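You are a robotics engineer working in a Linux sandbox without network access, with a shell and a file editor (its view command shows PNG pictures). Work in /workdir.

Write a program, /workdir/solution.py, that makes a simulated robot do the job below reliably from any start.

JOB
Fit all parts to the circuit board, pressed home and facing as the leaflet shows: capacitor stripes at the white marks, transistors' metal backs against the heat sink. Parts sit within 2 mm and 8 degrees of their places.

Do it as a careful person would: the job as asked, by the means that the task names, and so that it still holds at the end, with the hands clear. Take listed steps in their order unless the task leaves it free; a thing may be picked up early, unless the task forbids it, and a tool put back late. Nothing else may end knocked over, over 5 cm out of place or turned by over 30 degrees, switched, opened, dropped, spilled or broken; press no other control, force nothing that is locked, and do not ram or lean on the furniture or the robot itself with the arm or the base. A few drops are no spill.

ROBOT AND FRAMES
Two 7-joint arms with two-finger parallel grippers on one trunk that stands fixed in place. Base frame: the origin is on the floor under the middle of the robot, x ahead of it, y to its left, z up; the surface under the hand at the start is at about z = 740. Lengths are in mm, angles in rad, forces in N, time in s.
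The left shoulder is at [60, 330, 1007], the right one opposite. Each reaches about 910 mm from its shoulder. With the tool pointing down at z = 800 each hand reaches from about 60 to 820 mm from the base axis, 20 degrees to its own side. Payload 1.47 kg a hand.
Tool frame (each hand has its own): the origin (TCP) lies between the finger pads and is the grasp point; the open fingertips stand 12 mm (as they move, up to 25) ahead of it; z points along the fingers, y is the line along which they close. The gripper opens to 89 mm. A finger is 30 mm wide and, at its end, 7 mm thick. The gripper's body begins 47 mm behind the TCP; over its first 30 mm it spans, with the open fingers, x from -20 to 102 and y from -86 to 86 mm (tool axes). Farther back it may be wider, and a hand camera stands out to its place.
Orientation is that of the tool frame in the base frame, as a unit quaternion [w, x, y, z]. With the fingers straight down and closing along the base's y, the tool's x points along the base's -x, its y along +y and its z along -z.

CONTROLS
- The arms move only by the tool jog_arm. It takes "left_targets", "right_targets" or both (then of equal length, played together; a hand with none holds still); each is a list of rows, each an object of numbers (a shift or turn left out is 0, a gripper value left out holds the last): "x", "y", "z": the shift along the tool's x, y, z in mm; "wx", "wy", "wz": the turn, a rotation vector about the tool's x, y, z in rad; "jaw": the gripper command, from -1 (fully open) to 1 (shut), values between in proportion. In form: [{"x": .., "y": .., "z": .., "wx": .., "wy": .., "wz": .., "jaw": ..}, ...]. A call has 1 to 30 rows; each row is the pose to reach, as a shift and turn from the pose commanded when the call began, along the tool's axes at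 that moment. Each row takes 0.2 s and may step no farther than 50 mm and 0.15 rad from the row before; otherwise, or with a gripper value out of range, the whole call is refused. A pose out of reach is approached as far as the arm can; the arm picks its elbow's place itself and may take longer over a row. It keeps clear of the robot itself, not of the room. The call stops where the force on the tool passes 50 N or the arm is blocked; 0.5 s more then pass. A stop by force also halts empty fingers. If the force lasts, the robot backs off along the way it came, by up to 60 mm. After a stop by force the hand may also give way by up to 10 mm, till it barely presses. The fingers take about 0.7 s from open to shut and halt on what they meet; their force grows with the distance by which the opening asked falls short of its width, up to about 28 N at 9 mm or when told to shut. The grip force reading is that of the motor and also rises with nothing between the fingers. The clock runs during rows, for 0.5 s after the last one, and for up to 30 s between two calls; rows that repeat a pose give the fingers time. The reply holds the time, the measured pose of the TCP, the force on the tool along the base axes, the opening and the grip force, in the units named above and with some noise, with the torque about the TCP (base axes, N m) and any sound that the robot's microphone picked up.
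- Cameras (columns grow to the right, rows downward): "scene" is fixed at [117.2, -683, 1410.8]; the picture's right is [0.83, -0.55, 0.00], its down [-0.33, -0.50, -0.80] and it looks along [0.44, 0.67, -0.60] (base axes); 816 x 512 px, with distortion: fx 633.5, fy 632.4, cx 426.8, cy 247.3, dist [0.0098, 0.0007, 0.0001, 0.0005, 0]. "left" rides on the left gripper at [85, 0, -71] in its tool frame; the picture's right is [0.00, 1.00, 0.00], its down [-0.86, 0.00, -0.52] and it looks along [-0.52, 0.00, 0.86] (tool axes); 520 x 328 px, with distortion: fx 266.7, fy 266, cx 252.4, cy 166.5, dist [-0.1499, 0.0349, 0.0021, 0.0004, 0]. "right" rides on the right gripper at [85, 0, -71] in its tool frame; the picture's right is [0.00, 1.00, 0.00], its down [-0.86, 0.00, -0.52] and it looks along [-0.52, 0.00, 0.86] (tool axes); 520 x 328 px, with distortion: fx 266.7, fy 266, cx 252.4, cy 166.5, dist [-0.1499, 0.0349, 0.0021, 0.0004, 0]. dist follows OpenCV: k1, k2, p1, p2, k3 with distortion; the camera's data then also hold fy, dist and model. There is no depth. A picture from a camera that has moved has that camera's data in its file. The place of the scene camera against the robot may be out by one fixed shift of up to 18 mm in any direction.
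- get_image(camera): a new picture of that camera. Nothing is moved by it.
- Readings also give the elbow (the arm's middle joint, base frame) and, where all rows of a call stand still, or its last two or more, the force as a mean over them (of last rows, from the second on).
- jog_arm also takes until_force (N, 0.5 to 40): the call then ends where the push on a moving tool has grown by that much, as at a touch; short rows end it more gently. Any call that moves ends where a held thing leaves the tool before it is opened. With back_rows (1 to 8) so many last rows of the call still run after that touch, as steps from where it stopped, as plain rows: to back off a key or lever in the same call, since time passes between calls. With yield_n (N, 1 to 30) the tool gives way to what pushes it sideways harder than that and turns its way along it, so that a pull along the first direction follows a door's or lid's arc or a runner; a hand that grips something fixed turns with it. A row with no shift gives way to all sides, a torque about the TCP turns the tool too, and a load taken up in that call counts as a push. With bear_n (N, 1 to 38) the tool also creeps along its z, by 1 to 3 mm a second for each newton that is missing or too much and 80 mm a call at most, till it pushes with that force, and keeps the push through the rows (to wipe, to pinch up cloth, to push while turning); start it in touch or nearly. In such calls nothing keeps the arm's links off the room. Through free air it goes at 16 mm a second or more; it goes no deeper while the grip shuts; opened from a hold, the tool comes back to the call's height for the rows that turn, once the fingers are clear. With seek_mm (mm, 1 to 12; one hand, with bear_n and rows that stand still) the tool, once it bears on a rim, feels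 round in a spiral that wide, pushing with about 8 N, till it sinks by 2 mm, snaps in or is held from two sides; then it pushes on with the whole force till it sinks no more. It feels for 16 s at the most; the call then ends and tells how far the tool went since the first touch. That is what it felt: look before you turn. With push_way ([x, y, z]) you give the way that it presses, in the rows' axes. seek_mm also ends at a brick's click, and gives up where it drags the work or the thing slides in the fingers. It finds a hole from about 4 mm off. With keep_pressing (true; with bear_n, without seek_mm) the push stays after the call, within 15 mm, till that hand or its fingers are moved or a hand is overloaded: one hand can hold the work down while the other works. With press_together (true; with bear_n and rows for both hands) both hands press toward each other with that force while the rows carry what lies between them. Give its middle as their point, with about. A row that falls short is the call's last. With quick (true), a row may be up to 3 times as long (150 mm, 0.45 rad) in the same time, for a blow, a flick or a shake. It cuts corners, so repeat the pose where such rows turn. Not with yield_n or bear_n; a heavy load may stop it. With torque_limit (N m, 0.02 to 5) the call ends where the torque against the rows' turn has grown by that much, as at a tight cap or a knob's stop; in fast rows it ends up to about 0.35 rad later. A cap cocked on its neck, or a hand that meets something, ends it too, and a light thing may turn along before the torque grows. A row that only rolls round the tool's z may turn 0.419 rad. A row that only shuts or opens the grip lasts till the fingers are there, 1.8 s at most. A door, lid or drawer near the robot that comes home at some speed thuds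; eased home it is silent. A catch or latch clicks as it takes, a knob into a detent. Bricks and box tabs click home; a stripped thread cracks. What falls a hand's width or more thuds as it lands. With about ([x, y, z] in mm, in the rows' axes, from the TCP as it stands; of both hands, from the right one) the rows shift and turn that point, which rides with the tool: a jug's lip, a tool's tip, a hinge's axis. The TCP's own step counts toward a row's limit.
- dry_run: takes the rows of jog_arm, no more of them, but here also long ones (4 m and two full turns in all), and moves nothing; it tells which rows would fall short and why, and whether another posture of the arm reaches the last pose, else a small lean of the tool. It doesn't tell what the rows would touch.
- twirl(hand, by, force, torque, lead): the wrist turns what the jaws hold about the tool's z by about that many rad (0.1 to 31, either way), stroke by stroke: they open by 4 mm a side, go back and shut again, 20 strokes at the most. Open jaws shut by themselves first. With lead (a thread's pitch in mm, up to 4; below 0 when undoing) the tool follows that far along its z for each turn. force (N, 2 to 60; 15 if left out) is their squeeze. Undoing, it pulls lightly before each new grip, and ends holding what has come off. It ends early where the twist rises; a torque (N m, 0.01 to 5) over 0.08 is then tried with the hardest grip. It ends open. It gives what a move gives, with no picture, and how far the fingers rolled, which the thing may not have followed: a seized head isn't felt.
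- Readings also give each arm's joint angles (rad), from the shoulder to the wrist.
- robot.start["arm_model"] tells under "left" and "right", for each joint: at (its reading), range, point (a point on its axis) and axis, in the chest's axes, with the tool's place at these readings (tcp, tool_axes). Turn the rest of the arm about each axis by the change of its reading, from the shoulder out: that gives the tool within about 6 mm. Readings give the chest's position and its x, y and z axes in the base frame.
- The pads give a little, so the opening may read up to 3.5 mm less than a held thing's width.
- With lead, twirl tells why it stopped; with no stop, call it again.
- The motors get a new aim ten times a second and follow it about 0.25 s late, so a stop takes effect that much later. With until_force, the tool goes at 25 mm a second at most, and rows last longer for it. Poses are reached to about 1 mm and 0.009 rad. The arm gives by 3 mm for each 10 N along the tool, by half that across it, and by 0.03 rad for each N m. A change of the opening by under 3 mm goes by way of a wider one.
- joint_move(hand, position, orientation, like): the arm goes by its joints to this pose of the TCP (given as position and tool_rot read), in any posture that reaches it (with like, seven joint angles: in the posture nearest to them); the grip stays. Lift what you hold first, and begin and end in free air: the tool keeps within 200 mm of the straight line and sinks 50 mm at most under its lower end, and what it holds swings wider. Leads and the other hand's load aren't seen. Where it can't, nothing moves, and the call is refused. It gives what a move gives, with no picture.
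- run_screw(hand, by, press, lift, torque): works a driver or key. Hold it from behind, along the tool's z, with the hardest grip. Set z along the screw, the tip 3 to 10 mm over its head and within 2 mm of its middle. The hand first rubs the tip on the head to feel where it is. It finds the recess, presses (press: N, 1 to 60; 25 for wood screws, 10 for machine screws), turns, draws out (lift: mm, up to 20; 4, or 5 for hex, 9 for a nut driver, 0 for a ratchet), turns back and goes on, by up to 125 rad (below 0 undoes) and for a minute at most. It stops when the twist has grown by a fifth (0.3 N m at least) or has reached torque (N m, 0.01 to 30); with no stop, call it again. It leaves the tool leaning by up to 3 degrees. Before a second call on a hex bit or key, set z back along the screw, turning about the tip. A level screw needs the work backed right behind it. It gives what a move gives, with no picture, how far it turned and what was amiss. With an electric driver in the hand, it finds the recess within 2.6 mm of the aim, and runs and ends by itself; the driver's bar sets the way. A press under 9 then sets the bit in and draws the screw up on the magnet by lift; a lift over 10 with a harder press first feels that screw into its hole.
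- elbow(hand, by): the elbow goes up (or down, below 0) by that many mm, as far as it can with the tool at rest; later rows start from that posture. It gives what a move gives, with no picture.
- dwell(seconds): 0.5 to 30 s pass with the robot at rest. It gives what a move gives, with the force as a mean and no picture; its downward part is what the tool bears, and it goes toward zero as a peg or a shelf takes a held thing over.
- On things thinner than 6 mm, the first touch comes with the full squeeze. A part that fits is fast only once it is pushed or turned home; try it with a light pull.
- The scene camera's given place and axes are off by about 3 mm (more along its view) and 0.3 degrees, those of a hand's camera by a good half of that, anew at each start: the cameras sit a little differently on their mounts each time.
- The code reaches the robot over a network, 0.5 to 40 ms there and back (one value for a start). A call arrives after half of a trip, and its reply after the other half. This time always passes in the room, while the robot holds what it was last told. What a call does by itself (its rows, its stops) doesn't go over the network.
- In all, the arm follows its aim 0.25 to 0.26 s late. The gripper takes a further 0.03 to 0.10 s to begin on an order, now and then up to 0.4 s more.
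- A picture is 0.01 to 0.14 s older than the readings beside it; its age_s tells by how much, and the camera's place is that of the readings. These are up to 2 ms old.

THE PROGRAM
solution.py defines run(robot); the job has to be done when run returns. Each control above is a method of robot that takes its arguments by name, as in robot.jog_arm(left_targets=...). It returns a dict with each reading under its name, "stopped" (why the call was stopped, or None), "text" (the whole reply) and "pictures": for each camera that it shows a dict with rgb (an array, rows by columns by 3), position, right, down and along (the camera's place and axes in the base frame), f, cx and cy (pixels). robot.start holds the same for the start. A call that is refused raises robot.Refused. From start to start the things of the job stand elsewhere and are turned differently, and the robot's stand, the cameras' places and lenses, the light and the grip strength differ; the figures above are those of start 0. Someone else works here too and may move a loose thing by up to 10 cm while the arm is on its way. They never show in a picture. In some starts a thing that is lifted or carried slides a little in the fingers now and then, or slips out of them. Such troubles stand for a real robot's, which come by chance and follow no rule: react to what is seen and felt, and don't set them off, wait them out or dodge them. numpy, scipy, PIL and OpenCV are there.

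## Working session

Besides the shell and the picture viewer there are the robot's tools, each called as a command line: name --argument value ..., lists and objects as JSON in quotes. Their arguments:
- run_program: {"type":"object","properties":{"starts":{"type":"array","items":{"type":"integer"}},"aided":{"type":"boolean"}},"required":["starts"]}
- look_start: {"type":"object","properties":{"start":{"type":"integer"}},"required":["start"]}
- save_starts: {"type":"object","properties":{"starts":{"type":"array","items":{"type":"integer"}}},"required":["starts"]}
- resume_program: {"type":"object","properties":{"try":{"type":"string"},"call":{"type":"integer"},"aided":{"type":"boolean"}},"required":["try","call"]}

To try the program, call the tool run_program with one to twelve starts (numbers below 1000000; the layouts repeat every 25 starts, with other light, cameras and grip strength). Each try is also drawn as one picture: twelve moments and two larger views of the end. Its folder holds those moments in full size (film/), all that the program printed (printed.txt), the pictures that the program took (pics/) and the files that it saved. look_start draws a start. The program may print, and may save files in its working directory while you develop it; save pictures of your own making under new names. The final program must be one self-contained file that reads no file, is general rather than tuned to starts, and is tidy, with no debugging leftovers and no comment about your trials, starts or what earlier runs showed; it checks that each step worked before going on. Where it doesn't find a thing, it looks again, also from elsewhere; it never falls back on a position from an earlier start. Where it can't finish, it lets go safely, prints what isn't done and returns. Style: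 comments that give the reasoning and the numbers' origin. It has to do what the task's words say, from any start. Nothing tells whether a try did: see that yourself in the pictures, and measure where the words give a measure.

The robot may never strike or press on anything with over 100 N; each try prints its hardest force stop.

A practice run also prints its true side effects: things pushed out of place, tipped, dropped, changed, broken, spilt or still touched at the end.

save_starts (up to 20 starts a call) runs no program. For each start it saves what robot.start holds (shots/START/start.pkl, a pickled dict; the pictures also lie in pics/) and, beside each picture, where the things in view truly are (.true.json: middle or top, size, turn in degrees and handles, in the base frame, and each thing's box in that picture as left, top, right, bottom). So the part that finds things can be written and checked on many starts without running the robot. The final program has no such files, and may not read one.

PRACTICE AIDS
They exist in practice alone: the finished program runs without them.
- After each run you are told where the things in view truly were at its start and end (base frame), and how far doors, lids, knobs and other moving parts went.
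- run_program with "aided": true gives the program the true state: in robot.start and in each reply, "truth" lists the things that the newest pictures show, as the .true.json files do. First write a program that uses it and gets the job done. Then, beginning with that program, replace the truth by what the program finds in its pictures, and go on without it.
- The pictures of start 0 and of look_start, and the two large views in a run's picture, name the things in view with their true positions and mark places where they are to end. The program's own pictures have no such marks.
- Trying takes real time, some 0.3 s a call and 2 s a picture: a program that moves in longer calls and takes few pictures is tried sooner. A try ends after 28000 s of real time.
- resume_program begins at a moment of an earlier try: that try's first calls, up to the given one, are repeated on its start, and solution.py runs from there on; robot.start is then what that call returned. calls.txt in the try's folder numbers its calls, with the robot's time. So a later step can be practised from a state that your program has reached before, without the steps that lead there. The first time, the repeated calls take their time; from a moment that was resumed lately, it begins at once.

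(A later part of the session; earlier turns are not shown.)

```bash
cd /workdir; cat src/m0*.py src/m1*.py src/m2*.py
```

```text
"""Fits the fifteen loose parts to the controller board, in the leaflet's order.

Each arm first calibrates its camera on the board's solder rings; from then on all is
reckoned in the board's frame (origin in the middle of its top face, x away from the
robot, y to the left, z up; mm and rad). Parts are found by fitting solid models to
several pictures. A part is picked up, measured in the fingers by the other hand's
camera, passed to the other hand if it is held the wrong way for fitting, pressed home
and looked at once more. Sizes and colours were measured in the hand cameras' pictures.
"""
import contextlib
import copy
import functools
import itertools

import cv2
import numpy as np
from scipy.sparse.csgraph import dijkstra
from scipy.spatial import KDTree
from scipy.spatial.transform import Rotation

cv2.setNumThreads(1)
inv = np.linalg.inv
norm = np.linalg.norm
rad = np.radians
X, Y, Z = np.eye(3)
DOWN = np.diag([-1.0, 1.0, -1.0])  # the tool's axes with the fingers straight down
RANDOM = np.random.default_rng(0)


class Setback(Exception):
    """A step did not work; the part has to be looked for again."""


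class NoWay(Setback):
    """An arm can't get to a pose. Nothing was touched, so another pose may be tried."""


# ---------------------------------------------------------------- geometry

def unit(v):
    v = np.asarray(v, float)
    return v / (norm(v, axis=-1, keepdims=True) + 1e-12)


def cross(a, b):
    """np.cross along the last axis, without its overhead."""
    return a[..., [1, 2, 0]] * b[..., [2, 0, 1]] - a[..., [2, 0, 1]] * b[..., [1, 2, 0]]


def turn(vector):
    """Rotation matrices from rotation vectors."""
    vector = np.array(vector, float)
    return Rotation.from_rotvec(vector.reshape(-1, 3)).as_matrix().reshape(vector.shape + (3,))


def angle(R):
    """By how much rotation matrices (or poses) turn."""
    return np.arccos(np.clip((R[..., 0, 0] + R[..., 1, 1] + R[..., 2, 2] - 1) / 2, -1, 1))


def pose(R=np.eye(3), p=(0, 0, 0)):
    """4 x 4 poses from rotations and positions; either may be a stack."""
    R, p = np.asarray(R, float), np.asarray(p, float)
    T = np.zeros(np.broadcast_shapes(R.shape[:-2], p.shape[:-1]) + (4, 4))
    T[..., :3, :3], T[..., :3, 3], T[..., 3, 3] = R, p, 1
    return T


def shift(p):
    return pose(p=p)


def apply(T, points):
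    """Points of a pose's own frame, in the frame that the pose is given in."""
    points = np.asarray(points, float)
    place = T[..., :3, 3] if points.ndim == 1 else T[..., None, :3, 3]
    return points @ T[..., :3, :3].swapaxes(-1, -2) + place


def facing(z, x):
    """The rotation with this z axis and an x axis as near to x as can be."""
    z = unit(z)
    y = unit(np.cross(z, x))
    return np.stack([np.cross(y, z), y, z], -1)


def compass(azimuth, elevation=0.0):
    azimuth, elevation = np.broadcast_arrays(azimuth, elevation)
    flat = np.cos(elevation)
    return np.stack([flat * np.cos(azimuth), flat * np.sin(azimuth), np.sin(elevation)], -1)


def box(x, y, z, stuff=0):
    """A box from its three ranges: a pose whose last row holds half sizes and a material."""
    ends = np.array([x, y, z], float)
    b = shift(ends.mean(1))
    b[3] = *abs(ends[:, 1] - ends[:, 0]) / 2, stuff
    return b


def placed(T, boxes):
    """Boxes moved by a pose, or by each of a stack of poses."""
    out = np.empty(np.broadcast_shapes(T.shape[:-2] + (1, 4, 4), boxes.shape))
    out[..., :3, :] = T[..., None, :3, :3] @ boxes[..., :3, :]
    out[..., :3, 3] += T[..., None, :3, 3]
    out[..., 3, :] = boxes[..., 3, :]
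    return out


def gaps(A, B, far=30.0):
    """For each set of boxes in the stack A, its least gap to the boxes B (up to far).

    B is one set or a stack like A. The gap is the widest one along the fifteen
    separating axes: never more than the true distance, and below 0 on overlap.
    """
    most = max(1, 100000 // max(1, A.shape[1] * B.shape[-3] + 10))
    if len(A) > most:  # in portions, to keep the memory small
        return np.concatenate([gaps(A[k:k + most], B if B.ndim == 3 else B[k:k + most], far)
                               for k in range(0, len(A), most)])
    least = np.full(len(A), float(far))
    span_a, span_b = ((abs(S[..., :3, :3]) @ S[..., 3, :3, None])[..., 0] for S in (A, B))
    near = True
    for k in range(3):
        apart = abs(A[..., :, None, k, 3] - B[..., None, :, k, 3])
        near = near & (apart - span_a[..., :, None, k] - span_b[..., None, :, k] < far)
    n, i, j = np.nonzero(near)
    a, b = A[n, i], B[j] if B.ndim == 3 else B[n, j]
    C = a[:, :3, :3].swapaxes(1, 2) @ b[:, :3, :3]
    t = (b[:, None, :3, 3] - a[:, None, :3, 3]) @ a[:, :3, :3]
    own, other = np.broadcast_to(np.eye(3), C.shape), C.swapaxes(1, 2)
    crossed = unit(np.cross(own[:, :, None], other[:, None]).reshape(-1, 9, 3) + 1e-7)
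    axes = np.concatenate([own, other, crossed], 1)
    wide = (abs(axes @ t.swapaxes(1, 2)) - abs(axes) @ a[:, 3, :3, None]
            - abs(axes @ C) @ b[:, 3, :3, None])
    np.minimum.at(least, n, wide.max((1, 2)))
    return least


def cast(eye, rays, boxes):
    """How far unit rays from eye go till they meet a box (10 m at most), and that box's material."""
    rays, depth, stuff = np.float32(rays.T), np.full(len(rays), 1e4, np.float32), np.zeros(len(rays), int)
    for b in np.float32(boxes):
        to, reach = b[:3, 3] - np.float32(eye), norm(b[3, :3])
        k = np.flatnonzero(to @ rays > (np.sqrt(to @ to - reach ** 2) if to @ to > reach ** 2 else -np.inf))
        if len(k):
            slope = 1 / (b[:3, :3].T @ rays[:, k] + 1e-9)
            middle, half = (to @ b[:3, :3])[:, None] * slope, b[3, :3, None] * abs(slope)
            enter, leave = (middle - half).max(0), (middle + half).min(0)
            hit = (enter < leave) & (enter > 0) & (enter < depth[k])
            depth[k[hit]], stuff[k[hit]] = enter[hit], b[3, 3]
    return depth, stuff


def gauss_newton(residuals, x, rounds=4):
    for _ in range(rounds):
        r = residuals(x)
        J = np.array([(residuals(x + 1e-3 * e) - r) / 1e-3 for e in np.eye(len(x))]).T
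        x = x - np.linalg.lstsq(J, r, rcond=None)[0]
    return x


def spread_out(features, cost, count, taken=(), enough=1.0):
    """Indices of cheap candidates whose features differ from each other's and from those taken."""
    chosen, taken = [], list(taken)
    for _ in range(min(count, len(cost))):
        apart = np.min([norm(features - t, axis=1) for t in taken] + [np.full(len(cost), enough)], 0)
        chosen.append(int(np.argmax(apart - 0.25 * cost)))
        taken.append(features[chosen[-1]])
    return chosen


# ---------------------------------------------------------------- the bench

(UNKNOWN, WOOD, MAT, FOAM, PCB, STEEL, BLACK, METAL, WHITE, BLUE, GREEN, RED, YELLOW, ORANGE,
 COPPER, GOLD, FINS, PRINT, PIN, FINGER, GILT) = range(21)

TABLE_HEIGHT = 740.0  # in the base frame, from the task
TABLE, MAT_TOP, FOAM_TOP = -30.0, -19.0, -7.0  # heights against the board's top face
FOAM_PADS = [np.array([-10.0, y, FOAM_TOP]) for y in (248, -248)]

BENCH = np.array([
    box((-235, 600), (-900, 900), (-90, TABLE), WOOD),
    box((-205, 135), (-360, 360), (-40, MAT_TOP - 0.5), WOOD),  # the tray under the mat
    box((-195, 125), (-350, 350), (-40, MAT_TOP), MAT),
    box((-115, 95), (153, 343), (-40, FOAM_TOP), FOAM),
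    box((-115, 95), (-343, -153), (-40, FOAM_TOP), FOAM),
    box((-80, 80), (-124, 124), (-40, -0.1), STEEL),  # the fixture
    box((-65, 65), (-105, 105), (-40, 0), PCB),
    *(box(x, (s * 102, s * 121), (-40, 5), STEEL) for x in ((-33, -23), (21, 31)) for s in (1, -1)),  # its clamps
    box((-18, 14), (-98, -66), (-5, 10.5), STEEL),  # the relay's socket
    box((-55.5, -44.5), (-18, 22), (-5, 8.5), WHITE),  # the card's slot
    box((-56.5, -43.5), (-60.5, -27.5), (-5, 10.5), ORANGE),  # the fuse holders
    box((-56.5, -43.5), (-99.5, -66.5), (-5, 10.5), YELLOW)])

ROOM = np.array([
    box((-1500, 600), (625, 700), (-90, 900)), box((430, 600), (-900, 700), (-90, 900)),  # walls
    box((-1500, -440), (575, 700), (200, 900)),  # the hooks of the pegboard beside the left elbow
    box((-350, 600), (-1500, -760), (-90, 280))])  # the things on the next bench

LOOSE_LAYER = box((-235, 300), (-560, 560), (TABLE, 22))[None]  # where a part may be that has not been seen

# The solder rings (x, y, outer radius): heat sink, transistors, capacitors, choke, terminals.
RINGS = np.array([(52, y, 3.0) for y in (64, -64)]
                 + [(38.35, y + d, 2.1) for y in (54, 18, -18, -54) for d in (5.45, 0, -5.45)]
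                 + [(-2, y + d, 2.2) for y in (80, 40, 0) for d in (5, -5)]
                 + [(-2, -40 + d, 2.3) for d in (8, -8)]
                 + [(-52, y + d, 2.3) for y in (84, 48) for d in (6.5, -6.5)])
RING_POINTS = RINGS * [1, 1, 0]

# The leaflet is a sheet 420 wide that leans back by 30 degrees from its foot.
LEAFLET_LEAN = turn(rad(30) * Y)
LEAFLET = np.concatenate([placed(pose(LEAFLET_LEAN), box((0, 5), (-210, 210), (0, 310), WHITE)[None]),
                          box((0, 190), (-210, 210), (0, 2), WHITE)[None]])


def height_map():
    """The bench's height at each whole mm, from -500 to 500 both ways."""
    heights = np.full((1001, 1001), TABLE, np.float32)
    for b in BENCH[1:]:
        (i0, j0), (i1, j1) = (np.int32(500 + b[:2, 3] + s * b[3, :2]) for s in (-1, 1))
        heights[i0:i1, j0:j1] = np.maximum(heights[i0:i1, j0:j1], b[2, 3] + b[3, 2])
    return cv2.erode(heights, np.ones((5, 5), np.uint8))  # steps are known to 2 mm only


HEIGHTS = height_map()
RIMS = cv2.dilate(HEIGHTS, np.ones((19, 19), np.uint8))  # the highest within 7 mm


def support(points, heights=HEIGHTS):
    """The height of the bench under these points."""
    at = np.clip(points[..., :2] + 500, 0, 1000).astype(int)
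    return heights[at[..., 0], at[..., 1]]


# ---------------------------------------------------------------- the parts
# A part's frame has its origin where it meets the board (or its socket), and the board's
# axes when it faces as the leaflet shows.

class Prism:
    """A convex outline (anticlockwise, in the two axes after axis) drawn out along axis."""

    def __init__(self, outline, axis, span, stuff, edges=True):
        self.stuff = stuff
        low, high = (np.roll(np.c_[np.full(len(outline), s), outline], axis, 1) for s in span)
        n = len(outline)
        self.corners = np.r_[low, high]
        self.faces = [np.array([low[k - 1], low[k], high[k], high[k - 1]]) for k in range(n)] + [low[::-1], high]
        self.normals = np.array([unit(np.cross(f[1] - f[0], f[2] - f[1])) for f in self.faces])
        self.offsets = np.array([f[0] @ m for f, m in zip(self.faces, self.normals)])
        m = self.normals
        self.edges = [e for k in range(n) for e in ((low[k - 1], low[k], m[k], m[n]),
                                                    (high[k - 1], high[k], m[k], m[n + 1]),
                                                    (low[k], high[k], m[k], m[(k + 1) % n])) if edges]

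    def depth(self, points):
        """How deep points lie inside."""
        return (self.offsets - points @ self.normals.T).min(-1)


def block(x, y, z, stuff, edges=True):
    return Prism([(x[0], y[0]), (x[1], y[0]), (x[1], y[1]), (x[0], y[1])], 2, z, stuff, edges)


def rod(centre, radius, axis, span, stuff, sides=24):
    return Prism(centre + radius * compass(np.arange(sides) * 2 * np.pi / sides)[:, :2], axis, span, stuff)


def about(middle, size):
    return middle - size / 2, middle + size / 2


def pins(ys, length, thick=1.1, wide=1.1, top=0):
    return [block(about(0, thick), about(y, wide), (-length, top), PIN) for y in ys]


def even_fractions(n):
    """n points spread evenly over the unit square (the R2 sequence)."""
    return (0.5 + np.arange(n)[:, None] * [0.7548776662, 0.5698402910]) % 1


AROUND = compass(2.399963 * np.arange(200), np.arcsin(np.linspace(-0.995, 0.995, 200)))  # even directions
CUBE_TURNS = Rotation.create_group("O").as_matrix()
HALF_TURNS = np.array([np.eye(3), turn(np.pi * X), turn(np.pi * Y), turn(np.pi * Z)])


class Kind:
    """A kind of part: its looks, its bulk, where the pads may take it and where it belongs.

    boxes: its bulk. holds: (closing axis, width, box that the pads may press on, extra cost).
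    lookalikes: turns about its middle that leave the outline much the same.
    either_way: it may also be fitted turned by half a turn.
    back: the material of a broad face, which may be nearly all that shows of it.
    """

    def __init__(self, name, prisms, boxes, holds, homes, lookalikes, either_way=False, back=None, spacing=1.0):
        self.name, self.prisms, self.boxes, self.holds = name, prisms, np.array(boxes), holds
        self.homes = [shift(p) for p in homes]
        self.round = len(holds) > 6  # the pads may take it from any side
        self.ways = [np.eye(4), pose(turn(np.pi * Z))] if either_way else [np.eye(4)]
        self.corners = np.concatenate([p.corners for p in prisms])
        self.pin_length, self.height = -self.corners[:, 2].min(), self.corners[:, 2].max()
        self.middle = self.boxes[0, :3, 3]
        self.radius = norm(self.corners - self.middle, axis=1).max()
        self.lookalikes = shift(self.middle) @ pose(lookalikes) @ shift(-self.middle)
        self.materials = sorted({p.stuff for p in prisms})
        self.sample_faces(spacing)
        self.sample_edges(1.3 * spacing)
        main = np.bincount(self.layers, self.areas).argmax()  # the material that shows most
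        self.boxes[:, 3, 3] = self.stuff = self.materials[main]
        self.looks = [main] + ([self.materials.index(back)] if back else [])

    def buried(self, points, own, depth):
        return np.any([p.depth(points) > depth for p in self.prisms if p is not own], 0)

    def sample_faces(self, spacing):
        """Points spread over the outer surface, and a few of them for quick searches."""
        rows = []
        for prism in self.prisms:
            for face, normal in zip(prism.faces, prism.normals):
                a, b = face[1:-1] - face[0], face[2:] - face[0]
                areas = np.cumsum(norm(np.cross(a, b), axis=1)) / 2
                n = int(np.ceil(areas[-1] / spacing ** 2))
                k = np.searchsorted(areas, (np.arange(n) + 0.5) / n * areas[-1])
                f = even_fractions(n)
                f = np.where(f.sum(1, keepdims=True) > 1, 1 - f, f)
                points = face[0] + f[:, :1] * a[k] + f[:, 1:] * b[k]
                points = points[~self.buried(points + 0.02 * normal, prism, 0)]
                rest = *normal, areas[-1] / n, self.materials.index(prism.stuff)
                rows.append(np.c_[points, np.tile(rest, (len(points), 1))])
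        rows = np.concatenate(rows)
        # In a k-d tree's order neighbours follow each other, so that every n-th point makes an even sample.
        rows = rows[KDTree(rows * (1, 1, 1, 10, 10, 10, 0, 1000), leafsize=1).indices]
        self.points, self.normals, self.areas, self.layers = rows[:, :3], rows[:, 3:6], rows[:, 6], rows[:, 7].astype(int)
        # Pins and marks tell which way a part faces, so they get more than their share of weight and points.
        self.areas *= np.clip((np.bincount(self.layers, self.areas) / self.areas.sum()) ** -0.5 / 2.5, 1, 5)[self.layers]
        density = np.bincount(self.layers, self.areas)[self.layers] ** -0.5
        total = np.cumsum(self.areas * density)
        self.few = np.searchsorted(total, (np.arange(400) + 0.5) / 400 * total[-1])
        self.few_areas = np.float32([np.maximum(self.normals[self.few] @ d, 0) * total[-1] / 400 / density[self.few]
                                     * ~self.hidden(self.points[self.few], 200 * d) for d in AROUND])

    def sample_edges(self, spacing):
        """Points on the edges: place, direction, the two faces' normals and the length they stand for."""
        rows = []
        for prism in (p for p in self.prisms if p.edges):
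            own = []
            for a, b, m1, m2 in prism.edges:
                n = int(np.ceil(norm(b - a) / spacing))
                own += [np.r_[a + (k + 0.5) / n * (b - a), unit(b - a), m1, m2, norm(b - a) / n]
                        for k in range(n) if norm(b - a) > 0.7]
            own = np.array(own)
            # An edge that runs over another prism is buried just outside both of its faces.
            sunk = self.buried(own[:, :3] + 0.1 * (own[:, 6:9] + own[:, 9:12]), prism, 0)
            rows.append(own[~sunk])
        self.edges = np.concatenate(rows)

    def hidden(self, points, eye):
        """Which of its points the part itself hides from an eye (all in its own frame)."""
        hidden = np.zeros(len(points), bool)
        for prism in (p for p in self.prisms if np.ptp(p.corners, axis=0).min() > 1.2):
            start = prism.normals @ points.T - prism.offsets[:, None] + 0.15
            end = (prism.normals @ eye - prism.offsets + 0.15)[:, None]
            t = start / (start - end + 1e-9)
            enter = np.where(start > 0, np.where(end < 0, t, 2), 0).max(0)
            hidden |= enter < np.where((start <= 0) & (end > 0), t, 1).min(0)
        return hidden


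def hold(axis, x, y, z, extra=0.0):
    bulk = box(x, y, z)
    return np.eye(3)[axis], 2 * bulk[3, axis], bulk, extra


def transistor():
    body = (-2.5, 2.5), (-8, 8), (3.5, 24.5)
    prisms = [block(*body, BLACK), block((2, 2.6), (-6.8, 6.8), (4.7, 24.3), METAL)] + pins((-5.45, 0, 5.45), 8.5, 0.6, 1.2, 3.5)
    # Pads on its flat faces keep to the upper half, so that some of the body shows beside them.
    holds = [hold(0, *body[:2], (12.5, 24.5)), hold(1, *body, 0.5)]
    return Kind("transistor", prisms, [box(*body), box((-0.5, 0.5), (-6, 6), (-8.5, 3.5))], holds,
                [(38.35, y, 0) for y in (54, 18, -18, -54)], HALF_TURNS, back=METAL, spacing=0.7)


def heat_sink():
    body = (-9.7, 9.7), (-74.7, 74.7), (0, 37.6)
    fins = block((-6, 9.75), (-72.7, 72.7), (-0.05, 37.65), FINS, edges=False)
    return Kind("heat sink", [block(*body, GOLD), fins] + pins((-64, 64), 8, 2.6, 2.6),
                [box(*body)] + [box((-1.5, 1.5), about(y, 3), (-8, 0)) for y in (-64, 64)],
                [hold(0, *body), hold(2, *body)], [(52, 0, 0)], HALF_TURNS, back=GOLD, spacing=2.0)


def capacitor():
    stripe = 12.6 * compass(rad(np.linspace(57, 123, 5)))[:, :2]
    prisms = [rod((0, 0), 12.5, 2, (0, 32), BLUE), rod((0, 0), 10.3, 2, (31.5, 32.1), WHITE),
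              Prism(stripe, 2, (1.5, 31), WHITE), block((-4.3, 4.3), (8, 12.5), (31.5, 32.3), WHITE)] + pins((-5, 5), 6)
    # Three slabs stand for the round can.
    slabs = [placed(pose(turn(rad(a) * Z)), box((-12.5, 12.5), (-6, 6), (0, 32))[None])[0] for a in (0, 60, 120)]
    holds = [(compass(a), 25, placed(pose(turn(a * Z)), box((-12.5, 12.5), (-1, 1), (1, 31))[None])[0], 0)
             for a in rad(np.arange(0, 180, 15))]
    spins = turn(rad(np.arange(0, 360, 20))[:, None] * Z)
    return Kind("capacitor", prisms, slabs + [box((-0.7, 0.7), (-5.7, 5.7), (-6, 0))], holds,
                [(-2, y, 0) for y in (80, 40, 0)], np.r_[spins, turn(np.pi * X) @ spins])


def relay():
    body = (-13.7, 13.7), (-13.7, 13.7), (0, 24.5)
    blades = [block(about(8, 0.8), about(0, 6.3), (-9.5, 0), PIN)] + [
        block(about(x, 6.3), about(y, 0.8), (-9.5, 0), PIN) for x, y in ((-1.2, 8.5), (-1.2, -8.5), (-7.5, 0))]
    text = [block((0.8, 4.6), (-7.5, 7.5), (24, 24.55), PRINT, False), block((-4.6, -0.8), (-10.5, 10.5), (24, 24.55), PRINT, False)]
    return Kind("relay", [block(*body, BLACK)] + blades + text, [box(*body), box((-11, 8.5), (-9, 9), (-9.5, 0))],
                [hold(0, *body), hold(1, *body), hold(2, (-9, 8), (-8, 8), (-9.5, 24.5), 4)], [(-2, -82, 10.5)], CUBE_TURNS)


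def choke():
    foot = (-8, 8), (-13, 13), (0, 2.5)
    prisms = [rod((0, 15.7), 12.6, 0, (-5, 5), COPPER),
              block(*foot, BLACK)] + pins((-8, 8), 6, 1.3, 1.3)
    ring = [placed(pose(turn(rad(a) * X), 15.7 * Z), box((-6.5, 6.5), (-13, 13), (-6.2, 6.2))[None])[0] for a in (0, 60, 120)]
    holds = [hold(0, (-6.3, 6.3), (-8, 8), (8, 25.5)), hold(1, (-5, 5), (-13, 13), (0, 17))]
    return Kind("choke", prisms, ring + [box(*foot), box((-0.7, 0.7), (-8.7, 8.7), (-6, 0))], holds,
                [(-2, -40, 0)], turn(rad(np.arange(0, 360, 30))[:, None] * X), either_way=True)


def terminal():
    body = (-7, 7), (-13, 13), (0, 18)
    prisms = ([Prism([(0, -7), (11, -7), (18, -4), (18, 7), (0, 7)], 1, (-13, 13), GREEN)] + pins((-6.5, 6.5), 6, 1.2, 1.2)
              + [block((-7.1, -6.5), about(y, 7), (2.5, 9.5), BLACK) for y in (-6.5, 6.5)]
              + [rod((1.5, y), 3, 2, (17.5, 19), METAL, 12) for y in (-6.5, 6.5)])
    holds = [hold(0, (-7, 7), (-13, 13), (0, 11)), hold(1, (-6, 7), (-13, 13), (0, 18)), hold(2, (-1, 1), (-7, 7), (-6, 19), 5)]
    return Kind("terminal", prisms, [box(*body), box((-0.7, 0.7), (-7.2, 7.2), (-6, 0))], holds,
                [(-52, y, 0) for y in (84, 48)], CUBE_TURNS[abs(CUBE_TURNS[:, 1, 1]) > 0.5])


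def fuse(name, stuff, y):
    body = (-4.3, 4.3), (-14.5, 14.5), (0, 21)
    prisms = ([block((-3.6, 3.6), (-14.5, 14.5), (0, 18), stuff), block((-4.4, 4.4), (-14.5, 14.5), (18, 21), stuff)]
              + pins((-8.25, 8.25), 9, 0.8, 8))
    return Kind(name, prisms, [box(*body), box((-0.5, 0.5), (-12.3, 12.3), (-9, 0))],
                [hold(0, *body), hold(1, *body), hold(2, (-0.5, 0.5), (-12, 12), (-9, 21), 4)],
                [(-50, y, 10.5)], CUBE_TURNS[CUBE_TURNS[:, 0, 0] > 0.5], either_way=True)


def logic_card():
    sheet = (-0.8, 0.8), (-18, 18), (0, 26)
    header, chip = ((-2.5, 2.5), (-17, 17), (0, 3)), ((-3.3, -0.5), (-7, 7), (8.3, 22.3))
    tabs = [block((-0.8, 0.8), y, (-7, 0), GOLD) for y in ((-15, -6.2), (-1.1, 15))]
    pads = [block((-1.1, -0.5), about(y, 4.4), about(z, 2.4), GILT, False) for y in (-12.7, 12.7) for z in (8.2, 13, 17.8, 22.6)]
    return Kind("logic card", [block(*sheet, RED), block(*header, BLACK), block(*chip, BLACK)] + tabs + pads,
                [box(*sheet), box(*header), box(*chip), box((-0.8, 0.8), (-15, 15), (-7, 0))],
                [hold(0, *sheet), hold(1, *sheet, 0.5)], [(-50, 2, 8.5)], HALF_TURNS)


def kinds_in_order():
    """The kinds of parts in the order of the leaflet's steps."""
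    return [transistor(), heat_sink(), capacitor(), relay(), choke(), terminal(),
            fuse("yellow fuse", YELLOW, -83), fuse("orange fuse", ORANGE, -44), logic_card()]


class Part:
    """One part, where it was last seen."""

    def __init__(self, kind, T):
        self.kind, self.pose = kind, T
        self.home = None  # its place on the board, once it is fitted
        self.lead = 0.0  # how sure it is which way it faces
        self.failed_grasps, self.setbacks = [], 0

    @property
    def fitted(self):
        return self.home is not None

    @property
    def middle(self):
        return apply(self.pose, self.kind.middle)

    def boxes(self):
        return placed(self.pose, self.kind.boxes)
```

```bash
cd /workdir; for s in 36 61 49; do echo == $s; grep -E "rock|pick_up|SETBACK|look_at|pull_free|= locate" runs/023_start$s/log.txt | cut -c1-230 | head -40; done
```

```text
== 36
     5    look_at capacitor [  54. -213.    9.] z[ 0.01 -0.02  1.  ] MEM216
    17     = locate orange fuse q1.86 c2.59[2.3 2.7 2.5] o0.65 lead556 d[-0.2  0.2  0.5] 3.9deg ERR[ 0.2 -0.1  0.3] yaw0 tilt0(87)
    17     = locate capacitor q1.37 c2.07[1.9 1.9 2.3] o0.48 lead212 d[0.7 0.  0.1] 4.2deg ERR[0.2 0.6 0.4] yaw4 tilt0(0)
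    17   pick_up right w25.0 cost0.6 z[ 0.  0. -1.] y[ 0.3 -1.   0. ] tip[0.  0.  3.3] lean0
    28     rock lean 1 [-0.01  0.01 -1.  ] F [-5.2, 0.7, 4.5] M [-0.46, -0.01, 0.02] w 24.7 TRUE [  55. -214.    6.] yaw-78.0 tilt0 fix[[0.0, 0.0, -4.0, -90.0, 0]]
    32     SETBACK it could not be lifted
    32    look_at capacitor [  57. -214.    9.] z[0.   0.01 1.  ]
    42     = locate orange fuse q1.49 c2.49[2.4 2.2 2.6] o0.52 lead418 d[ 0.2 -0.1  0.1] 0.7deg ERR[ 0.4 -0.2  0.4] yaw0 tilt0(87)
    42     = locate capacitor q1.38 c1.97[1.8 2.  2. ] o0.48 lead258 d[-1.3  0.6 -0.2] 2.1deg ERR[0.2 0.6 0.3] yaw3 tilt2(0)
    42   pick_up right w25.0 cost5.5 z[ 0. -0. -1.] y[-0.3 -1.   0. ] tip[ 0.  -0.   3.3] lean2
    53     rock lean 1 [-0.01  0.01 -1.  ] F [-3.1, 1.0, 4.7] M [-0.47, 0.48, -0.08] w 24.2 TRUE [  55. -214.    6.] yaw-78.0 tilt0 fix[[0.0, 0.0, -4.0, -90.0, 0]]
    55     rock lean 16 [ 0.03  0.27 -0.96] F [5.3, 8.5, 4.2] M [-0.22, -0.58, -0.27] w 28.8 TRUE [  55. -214.    6.] yaw-78.0 tilt1 fix[[0.0, 0.0, -4.0, -90.0, 0]]
    59     rock lean 30 [-0.03  0.49 -0.87] F [-0.8, 6.4, 22.6] M [-0.33, 0.58, 0.45] w 30.6 TRUE [  55. -215.    7.] yaw-78.0 tilt4 fix[[0.0, 0.0, -4.0, -90.0, 0]]
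    62     rock lean 41 [-0.01  0.66 -0.75] F [6.0, 18.0, 25.0] M [0.17, 0.1, -0.14] w 34.0 TRUE [  55. -218.    8.] yaw-77.0 tilt11 fix[[0.0, 0.0, -4.0, -90.0, 0]]
    64     rock lean 40 [-0.01  0.65 -0.76] F [-3.5, 0.2, 5.8] M [-0.33, -0.13, 0.18] w 31.7 TRUE [  55. -219.    8.] yaw-78.0 tilt13 fix[[0.0, 0.0, -4.0, -90.0, 0]]
    68     SETBACK it could not be lifted
    68    look_at capacitor [  55. -224.   20.] z[ 0.01 -0.66  0.75]
    81     = locate capacitor q1.45 c2.05[2.  2.2 1.8] o0.51 lead180 d[  0.6   9.  -10.2] 42.9deg ERR[ 0.5 -0.3  0.6] yaw1 tilt2(0)
    81   pick_up right w25.0 cost8.5 z[ 0.  0. -1.] y[ 0.3 -1.   0. ] tip[0.  0.  3.3] lean2
    91     rock lean 1 [ 0.02 -0.01 -1.  ] F [-6.3, 4.9, -0.2] M [0.55, 0.47, -0.15] w 24.9 TRUE [  55. -215.    6.] yaw-77.0 tilt0 fix[[0.0, 0.0, -4.0, -90.0, 0]]
    94     rock lean 11 [-0.1   0.17 -0.98] F [-12.0, 3.5, 6.9] M [-0.41, -0.33, 0.18] w 27.9 TRUE [  55. -216.    6.] yaw-78.0 tilt3 fix[[0.0, 0.0, -4.0, -90.0, 0]]
    97     rock lean 28 [-0.22  0.42 -0.88] F [-15.2, 1.1, 8.2] M [-0.26, 0.01, 0.07] w 27.1 TRUE [  58. -220.    9.] yaw-80.0 tilt21 fix[[0.0, 0.0, -4.0, -90.0, 0]]
    99     rock lean 39 [-0.27  0.56 -0.78] F [-1.5, 0.0, 4.3] M [0.05, 0.1, 0.0] w 24.9 TRUE [  67. -226.   11.] yaw-89.0 tilt39 fix[[0.0, 0.0, -4.0, -90.0, 0]]
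   101     rock lean 39 [-0.28  0.57 -0.77] F [-0.1, -0.5, -0.3] M [0.0, -0.01, 0.01] w 24.9 TRUE [  67. -225.   40.] yaw-89.0 tilt39 fix[[0.0, 0.0, -4.0, -90.0, 0]]
   148    = locate capacitor q1.43 c2.05[2.1 1.7 2.2] o0.50 lead254 d[-0.3 -0.3  0.1] 2.4deg ERR[-0.2 -0.2  0.3] yaw-2 tilt1(0)
== 61
    71    look_at capacitor [  55. -214.    9.] z[-0.01 -0.02  1.  ] MEM289
   101     = locate orange fuse q1.73 c2.49[2.3 2.5 2.5] o0.61 lead463 d[-0.5  0.1  0.9] 1.1deg ERR[-0.4 -0.4  0.5] yaw0 tilt0(87)
   101     = locate capacitor q1.39 c2.04[1.8 2.1 2.2] o0.49 lead271 d[ 0.2 -0.5  0. ] 7.2deg ERR[-0.  -0.3  0.4] yaw2 tilt2(0)
   101   pick_up right w25.0 cost0.7 z[ 0. -0. -1.] y[ 0.9  0.5 -0. ] tip[ 0.  -0.   3.3] lean2
   115     rock lean 2 [ 0.03 -0.02 -1.  ] F [0.8, 1.0, 1.3] M [0.06, 0.22, 0.13] w 24.3 TRUE [  55. -214.    6.] yaw-78.0 tilt0 fix[[0.0, 0.0, -4.0, -90.0, 0]]
   119     SETBACK it could not be lifted
   119    look_at capacitor [  55. -214.   10.] z[-0.04  0.03  1.  ]
   127     = locate orange fuse q1.74 c2.62[2.5 2.5 2.7] o0.61 lead584 d[-0.8 -0.9 -0.1] 179.4deg ERR[-0.2 -0.2  0.5] yaw-0 tilt1(87)
   127     = locate capacitor q1.35 c1.99[2.  1.8 2.1] o0.47 lead207 d[-0.6  0.1 -0.5] 7.6deg ERR[ 0.2 -0.1  0.2] yaw-5 tilt2(0)
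   127   pick_up right w25.0 cost4.5 z[ 0. -0. -1.] y[ 0. -1.  0.] tip[ 0.  -0.   3.3] lean2
   137     rock lean 1 [ 0.02  0.   -1.  ] F [-0.3, -2.6, 3.1] M [-0.26, 0.11, -0.14] w 24.8 TRUE [  54. -214.    6.] yaw-78.0 tilt0 fix[[-1.0, 0.0, -4.0, -90.0, 0]]
   139     rock lean 13 [ 0.01  0.23 -0.97] F [2.4, 4.4, 1.4] M [-0.28, -0.17, -0.24] w 29.0 TRUE [  54. -214.    6.] yaw-78.0 tilt0 fix[[-1.0, 0.0, -4.0, -90.0, 0]]
   143     rock lean 29 [-0.04  0.49 -0.87] F [-5.3, 3.4, 21.2] M [-0.38, 0.42, 0.31] w 31.8 TRUE [  54. -215.    6.] yaw-78.0 tilt1 fix[[-1.0, 0.0, -4.0, -90.0, 0]]
   146     rock lean 41 [-0.05  0.66 -0.75] F [3.1, 19.3, 23.5] M [0.49, -0.13, -0.5] w 34.1 TRUE [  54. -216.    7.] yaw-78.0 tilt4 fix[[-1.0, 0.0, -4.0, -90.0, 0]]
   147     SETBACK it slipped out of the fingers
   161     look_at capacitor [  54. -215.    9.] z[-0. -0.  1.]
   168      = locate orange fuse q1.70 c2.66[2.5 2.6 2.7] o0.60 lead573 d[-0.4  0.2  0.3] 1.1deg ERR[-0.6  0.   0.7] yaw0 tilt0(87)
   168      = locate capacitor q1.34 c2.19[2.3 2.3 1.8] o0.47 lead97 d[-0.1  0.5 -0.3] 0.8deg ERR[-0.1  0.4  0.2] yaw-4 tilt1(0)
   168   pick_up right w25.0 cost4.4 z[ 0. -0. -1.] y[ 0. -1.  0.] tip[ 0.  -0.   3.3] lean1
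   179     rock lean 0 [ 0.   -0.01 -1.  ] F [-3.7, -1.9, 3.0] M [-0.18, 0.12, -0.1] w 24.7 TRUE [  54. -215.    6.] yaw-78.0 tilt0 fix[[-1.0, 0.0, -4.0, -90.0, 0]]
   181     rock lean 14 [ 0.02  0.24 -0.97] F [1.7, 6.8, 3.2] M [-0.34, -0.25, -0.29] w 29.2 TRUE [  54. -215.    6.] yaw-78.0 tilt1 fix[[-1.0, 0.0, -4.0, -90.0, 0]]
   184     rock lean 29 [-0.04  0.48 -0.88] F [5.4, 15.7, 10.7] M [0.24, -0.39, -0.64] w 32.3 TRUE [  54. -216.    6.] yaw-78.0 tilt3 fix[[-1.0, 0.0, -4.0, -90.0, 0]]
   188     rock lean 41 [-0.06  0.65 -0.76] F [-5.3, 10.5, 30.4] M [0.1, -0.19, 0.23] w 35.0 TRUE [  54. -218.    7.] yaw-78.0 tilt7 fix[[-1.0, 0.0, -4.0, -90.0, 0]]
   189     rock lean 40 [-0.05  0.64 -0.76] F [-2.2, 1.2, 7.7] M [0.06, -0.22, -0.66] w 32.5 TRUE [  54. -218.    7.] yaw-78.0 tilt7 fix[[-1.0, 0.0, -4.0, -90.0, 0]]
   193     SETBACK it could not be lifted
   193    look_at capacitor [  58. -224.   23.] z[ 0.05 -0.65  0.76]
   204     = locate capacitor q1.41 c2.08[1.9 2.3 1.9] o0.49 lead150 d[ -4.5   8.2 -13.5] 42.1deg ERR[-0.  -0.   0.2] yaw1 tilt1(0)
   204   pick_up right w25.0 cost7.4 z[ 0. -0. -1.] y[ 0. -1.  0.] tip[ 0.  -0.   3.3] lean1
   215     rock lean 1 [ 0.01 -0.01 -1.  ] F [-0.5, 0.6, 0.9] M [0.24, 0.32, 0.0] w 25.1 TRUE [  54. -216.    6.] yaw-78.0 tilt0 fix[[-1.0, 0.0, -4.0, -90.0, 0]]
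   218     rock lean 13 [-0.01  0.23 -0.97] F [1.1, 9.0, 0.9] M [-0.03, -0.61, -0.31] w 29.0 TRUE [  54. -216.    6.] yaw-78.0 tilt1 fix[[-1.0, 0.0, -4.0, -90.0, 0]]
   221     rock lean 29 [-0.11  0.46 -0.88] F [-7.4, 6.7, 20.5] M [-0.34, 0.3, 0.5] w 31.6 TRUE [  54. -217.    7.] yaw-78.0 tilt4 fix[[-1.0, 0.0, -4.0, -90.0, 0]]
   224     rock lean 40 [-0.14  0.63 -0.76] F [-6.1, 13.6, 24.5] M [0.3, -0.09, 0.12] w 33.3 TRUE [  54. -219.    7.] yaw-78.0 tilt8 fix[[-1.0, 0.0, -4.0, -90.0, 0]]
   225     rock lean 40 [-0.14  0.63 -0.77] F [-6.1, -5.2, 10.4] M [-0.44, 0.14, 0.5] w 31.9 TRUE [  54. -219.    7.] yaw-78.0 tilt8 fix[[-1.0, 0.0, -4.0, -90.0, 0]]
   230     SETBACK it could not be lifted
   230    look_at capacitor [  56. -225.   23.] z[ 0.14 -0.63  0.77]
   242     = locate capacitor q1.24 c2.06[1.9 2.3 2. ] o0.43 lead280 d[ -2.    8.2 -13.1] 38.1deg ERR[ 0.  -0.1  0.9] yaw4 tilt2(0)
   242   pick_up right w25.0 cost8.4 z[ 0. -0. -1.] y[-0.5 -0.9  0. ] tip[ 0.  -0.   3.3] lean2
   254     rock lean 1 [-0.01  0.02 -1.  ] F [-0.5, 1.4, 5.5] M [-0.37, 0.23, -0.19] w 24.6 TRUE [  54. -217.    6.] yaw-78.0 tilt0 fix[[-1.0, 0.0, -4.0, -90.0, 0]]
   256     rock lean 15 [ 0.05  0.26 -0.96] F [9.1, 3.6, 0.4] M [-0.39, 0.25, -0.25] w 27.9 TRUE [  54. -219.    7.] yaw-78.0 tilt6 fix[[-1.0, 0.0, -4.0, -90.0, 0]]
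   259     rock lean 30 [ 0.11  0.49 -0.86] F [6.6, 4.3, 8.1] M [-0.1, 0.1, -0.11] w 28.5 TRUE [  53. -223.    9.] yaw-78.0 tilt20 fix[[-1.0, 0.0, -4.0, -90.0, 0]]
== 49
     4    look_at capacitor [  59. -166.   11.] z[-0.01  0.01  1.  ] MEM216
    16     = locate capacitor q1.39 c1.93[2.5 1.8 1.5] o0.49 lead306 d[ 0.   0.4 -0.7] 4.0deg ERR[0.3 0.5 0.4] yaw0 tilt2(0)
    16   pick_up left w25.0 cost0.6 z[ 0.  0. -1.] y[ 0.9 -0.5  0. ] tip[0.  0.  3.3] lean2
    31     rock lean 2 [ 0.02  0.03 -1.  ] F [0.7, -0.5, 0.0] M [-0.02, 0.01, 0.02] w 24.9 TRUE [  59. -166.    7.] yaw90.0 tilt0 fix[[0.0, 0.0, -4.0, -90.0, 0]]
    35     SETBACK it could not be lifted
    35    look_at capacitor [  58. -165.   10.] z[-0.02 -0.03  1.  ]
    46     = locate capacitor q1.29 c1.91[2.1 2.2 1.4] o0.45 lead279 d[ 0.9 -0.3  0.4] 1.5deg ERR[0.  0.7 0.7] yaw1 tilt3(0)
    46   pick_up left w25.0 cost4.4 z[ 0. -0. -1.] y[ 0. -1.  0.] tip[ 0.  -0.   3.3] lean3
    60     rock lean 3 [ 0.01  0.04 -1.  ] F [0.2, -0.3, 1.2] M [-0.1, 0.04, -0.05] w 24.8 TRUE [  59. -166.    7.] yaw90.0 tilt2 fix[[0.0, 0.0, -4.0, -90.0, 0]]
    63     rock lean 11 [ 0.01 -0.19 -0.98] F [3.9, -8.4, -2.1] M [0.45, -0.07, 0.01] w 26.0 TRUE [  59. -164.    7.] yaw90.0 tilt8 fix[[0.0, 0.0, -4.0, -90.0, 0]]
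    66     rock lean 27 [ 0.01 -0.45 -0.89] F [3.2, -10.9, -4.4] M [0.36, -0.01, 0.03] w 29.8 TRUE [  59. -162.    8.] yaw90.0 tilt13 fix[[0.0, 0.0, -4.0, -90.0, 0]]
    68     rock lean 38 [ 0.01 -0.61 -0.79] F [-4.6, -2.8, 4.7] M [0.11, 0.0, -0.05] w 28.3 TRUE [  59. -158.    9.] yaw90.0 tilt25 fix[[0.0, 0.0, -4.0, -90.0, 0]]
    70     rock lean 37 [ 0.  -0.6 -0.8] F [-0.4, 1.4, 0.8] M [0.11, 0.0, -0.03] w 25.9 TRUE [  59. -156.    9.] yaw91.0 tilt32 fix[[0.0, 0.0, -4.0, -90.0, 0]]
    74     SETBACK it could not be lifted
    74    look_at capacitor [  57. -148.   21.] z[-0.01  0.6   0.8 ]
    85     = locate capacitor q1.42 c1.94[1.9 2.1 1.8] o0.50 lead813 d[ 1.6 -6.  -9.3] 4.6deg ERR[-0.1  0.7  0.7] yaw2 tilt1(32)
    85   pick_up right w25.0 cost8.4 z[ 0. -0. -1.] y[0. 1. 0.] tip[ 0.  -0.   3.3] lean33
    96     rock lean 33 [ 0.   -0.54 -0.84] F [-0.2, 1.1, 0.0] M [0.06, 0.03, -0.02] w 24.7 TRUE [  59. -156.    9.] yaw90.0 tilt32 fix[[0.0, 0.0, -4.0, -90.0, 0]]
    98     rock lean 18 [-0.01 -0.31 -0.95] F [-0.3, 1.0, -11.4] M [0.1, -0.01, -0.01] w 24.7 TRUE [  59. -160.   10.] yaw90.0 tilt18 fix[[0.0, 0.0, -4.0, -90.0, 0]]
   102     rock lean 4 [-0.01 -0.08 -1.  ] F [0.0, 1.2, -1.0] M [-0.01, -0.05, 0.02] w 25.1 TRUE [  61. -163.   17.] yaw92.0 tilt5 fix[[0.0, 0.0, -4.0, -90.0, 0]]
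   104     rock lean 7 [-0.03  0.13 -0.99] F [0.2, -0.3, -0.2] M [0.02, 0.04, -0.02] w 24.8 TRUE [  58. -167.   13.] yaw91.0 tilt7 fix[[0.0, 0.0, -4.0, -90.0, 0]]
   106     rock lean 7 [-0.03  0.13 -0.99] F [0.0, 0.1, -0.2] M [-0.01, 0.03, 0.0] w 24.8 TRUE [  59. -168.   43.] yaw91.0 tilt7 fix[[0.0, 0.0, -4.0, -90.0, 0]]
   126    SETBACK it slipped out of the fingers
   141     look_at capacitor [ -16. -163.    6.] z[-0.91 -0.42 -0.  ]
   156      = locate capacitor q1.55 c1.85[2.2 1.1 2.1] o0.54 lead280 d[ 0.8 -0.4  0.7] 1.8deg ERR[-0.2  0.2  0.4] yaw-0 tilt-1(90)
   156   pick_up left w25.0 cost5.0 z[-0.7 -0.7 -0. ] y[-0.7  0.7  0. ] tip[-3.5 -3.5 -0.5] lean2
   170     rock lean 3 [ 0.01 -0.05 -1.  ] F [-0.2, 0.1, 0.4] M [0.0, 0.01, -0.02] w 24.8 TRUE [ -13. -161.   36.] yaw-65.0 tilt90 fix[[0.0, 0.0, -4.0, -90.0, 0]]
   213    SETBACK it slipped out of the fingers
   227     look_at capacitor [  70. -202.    6.] z[ 0.79 -0.61  0.01]
   235      = locate capacitor q1.43 c1.95[2.4 1.9 1.5] o0.50 lead293 d[-0.1  0.   0.3] 0.9deg ERR[ 0.9 -0.   0.2] yaw-0 tilt-0(90)
   235   pick_up left w25.0 cost5.0 z[ 1. -0.  0.] y[-0. -1.  0.] tip[ 5.  -0.  -0.5] lean4
   249     rock lean 4 [ 0.05  0.05 -1.  ] F [-0.2, 0.4, 0.4] M [-0.01, 0.05, 0.01] w 24.8 TRUE [  67. -200.   36.] yaw-128.0 tilt90 fix[[0.0, 0.0, -4.0, -90.0, 0]]
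   330    = locate capacitor q1.60 c2.00[1.9 1.8 2.2] o0.56 lead234 d[-0.5  0.1  0.3] 3.6deg ERR[-0.5  0.2  0.5] yaw3 tilt-0(1)
```

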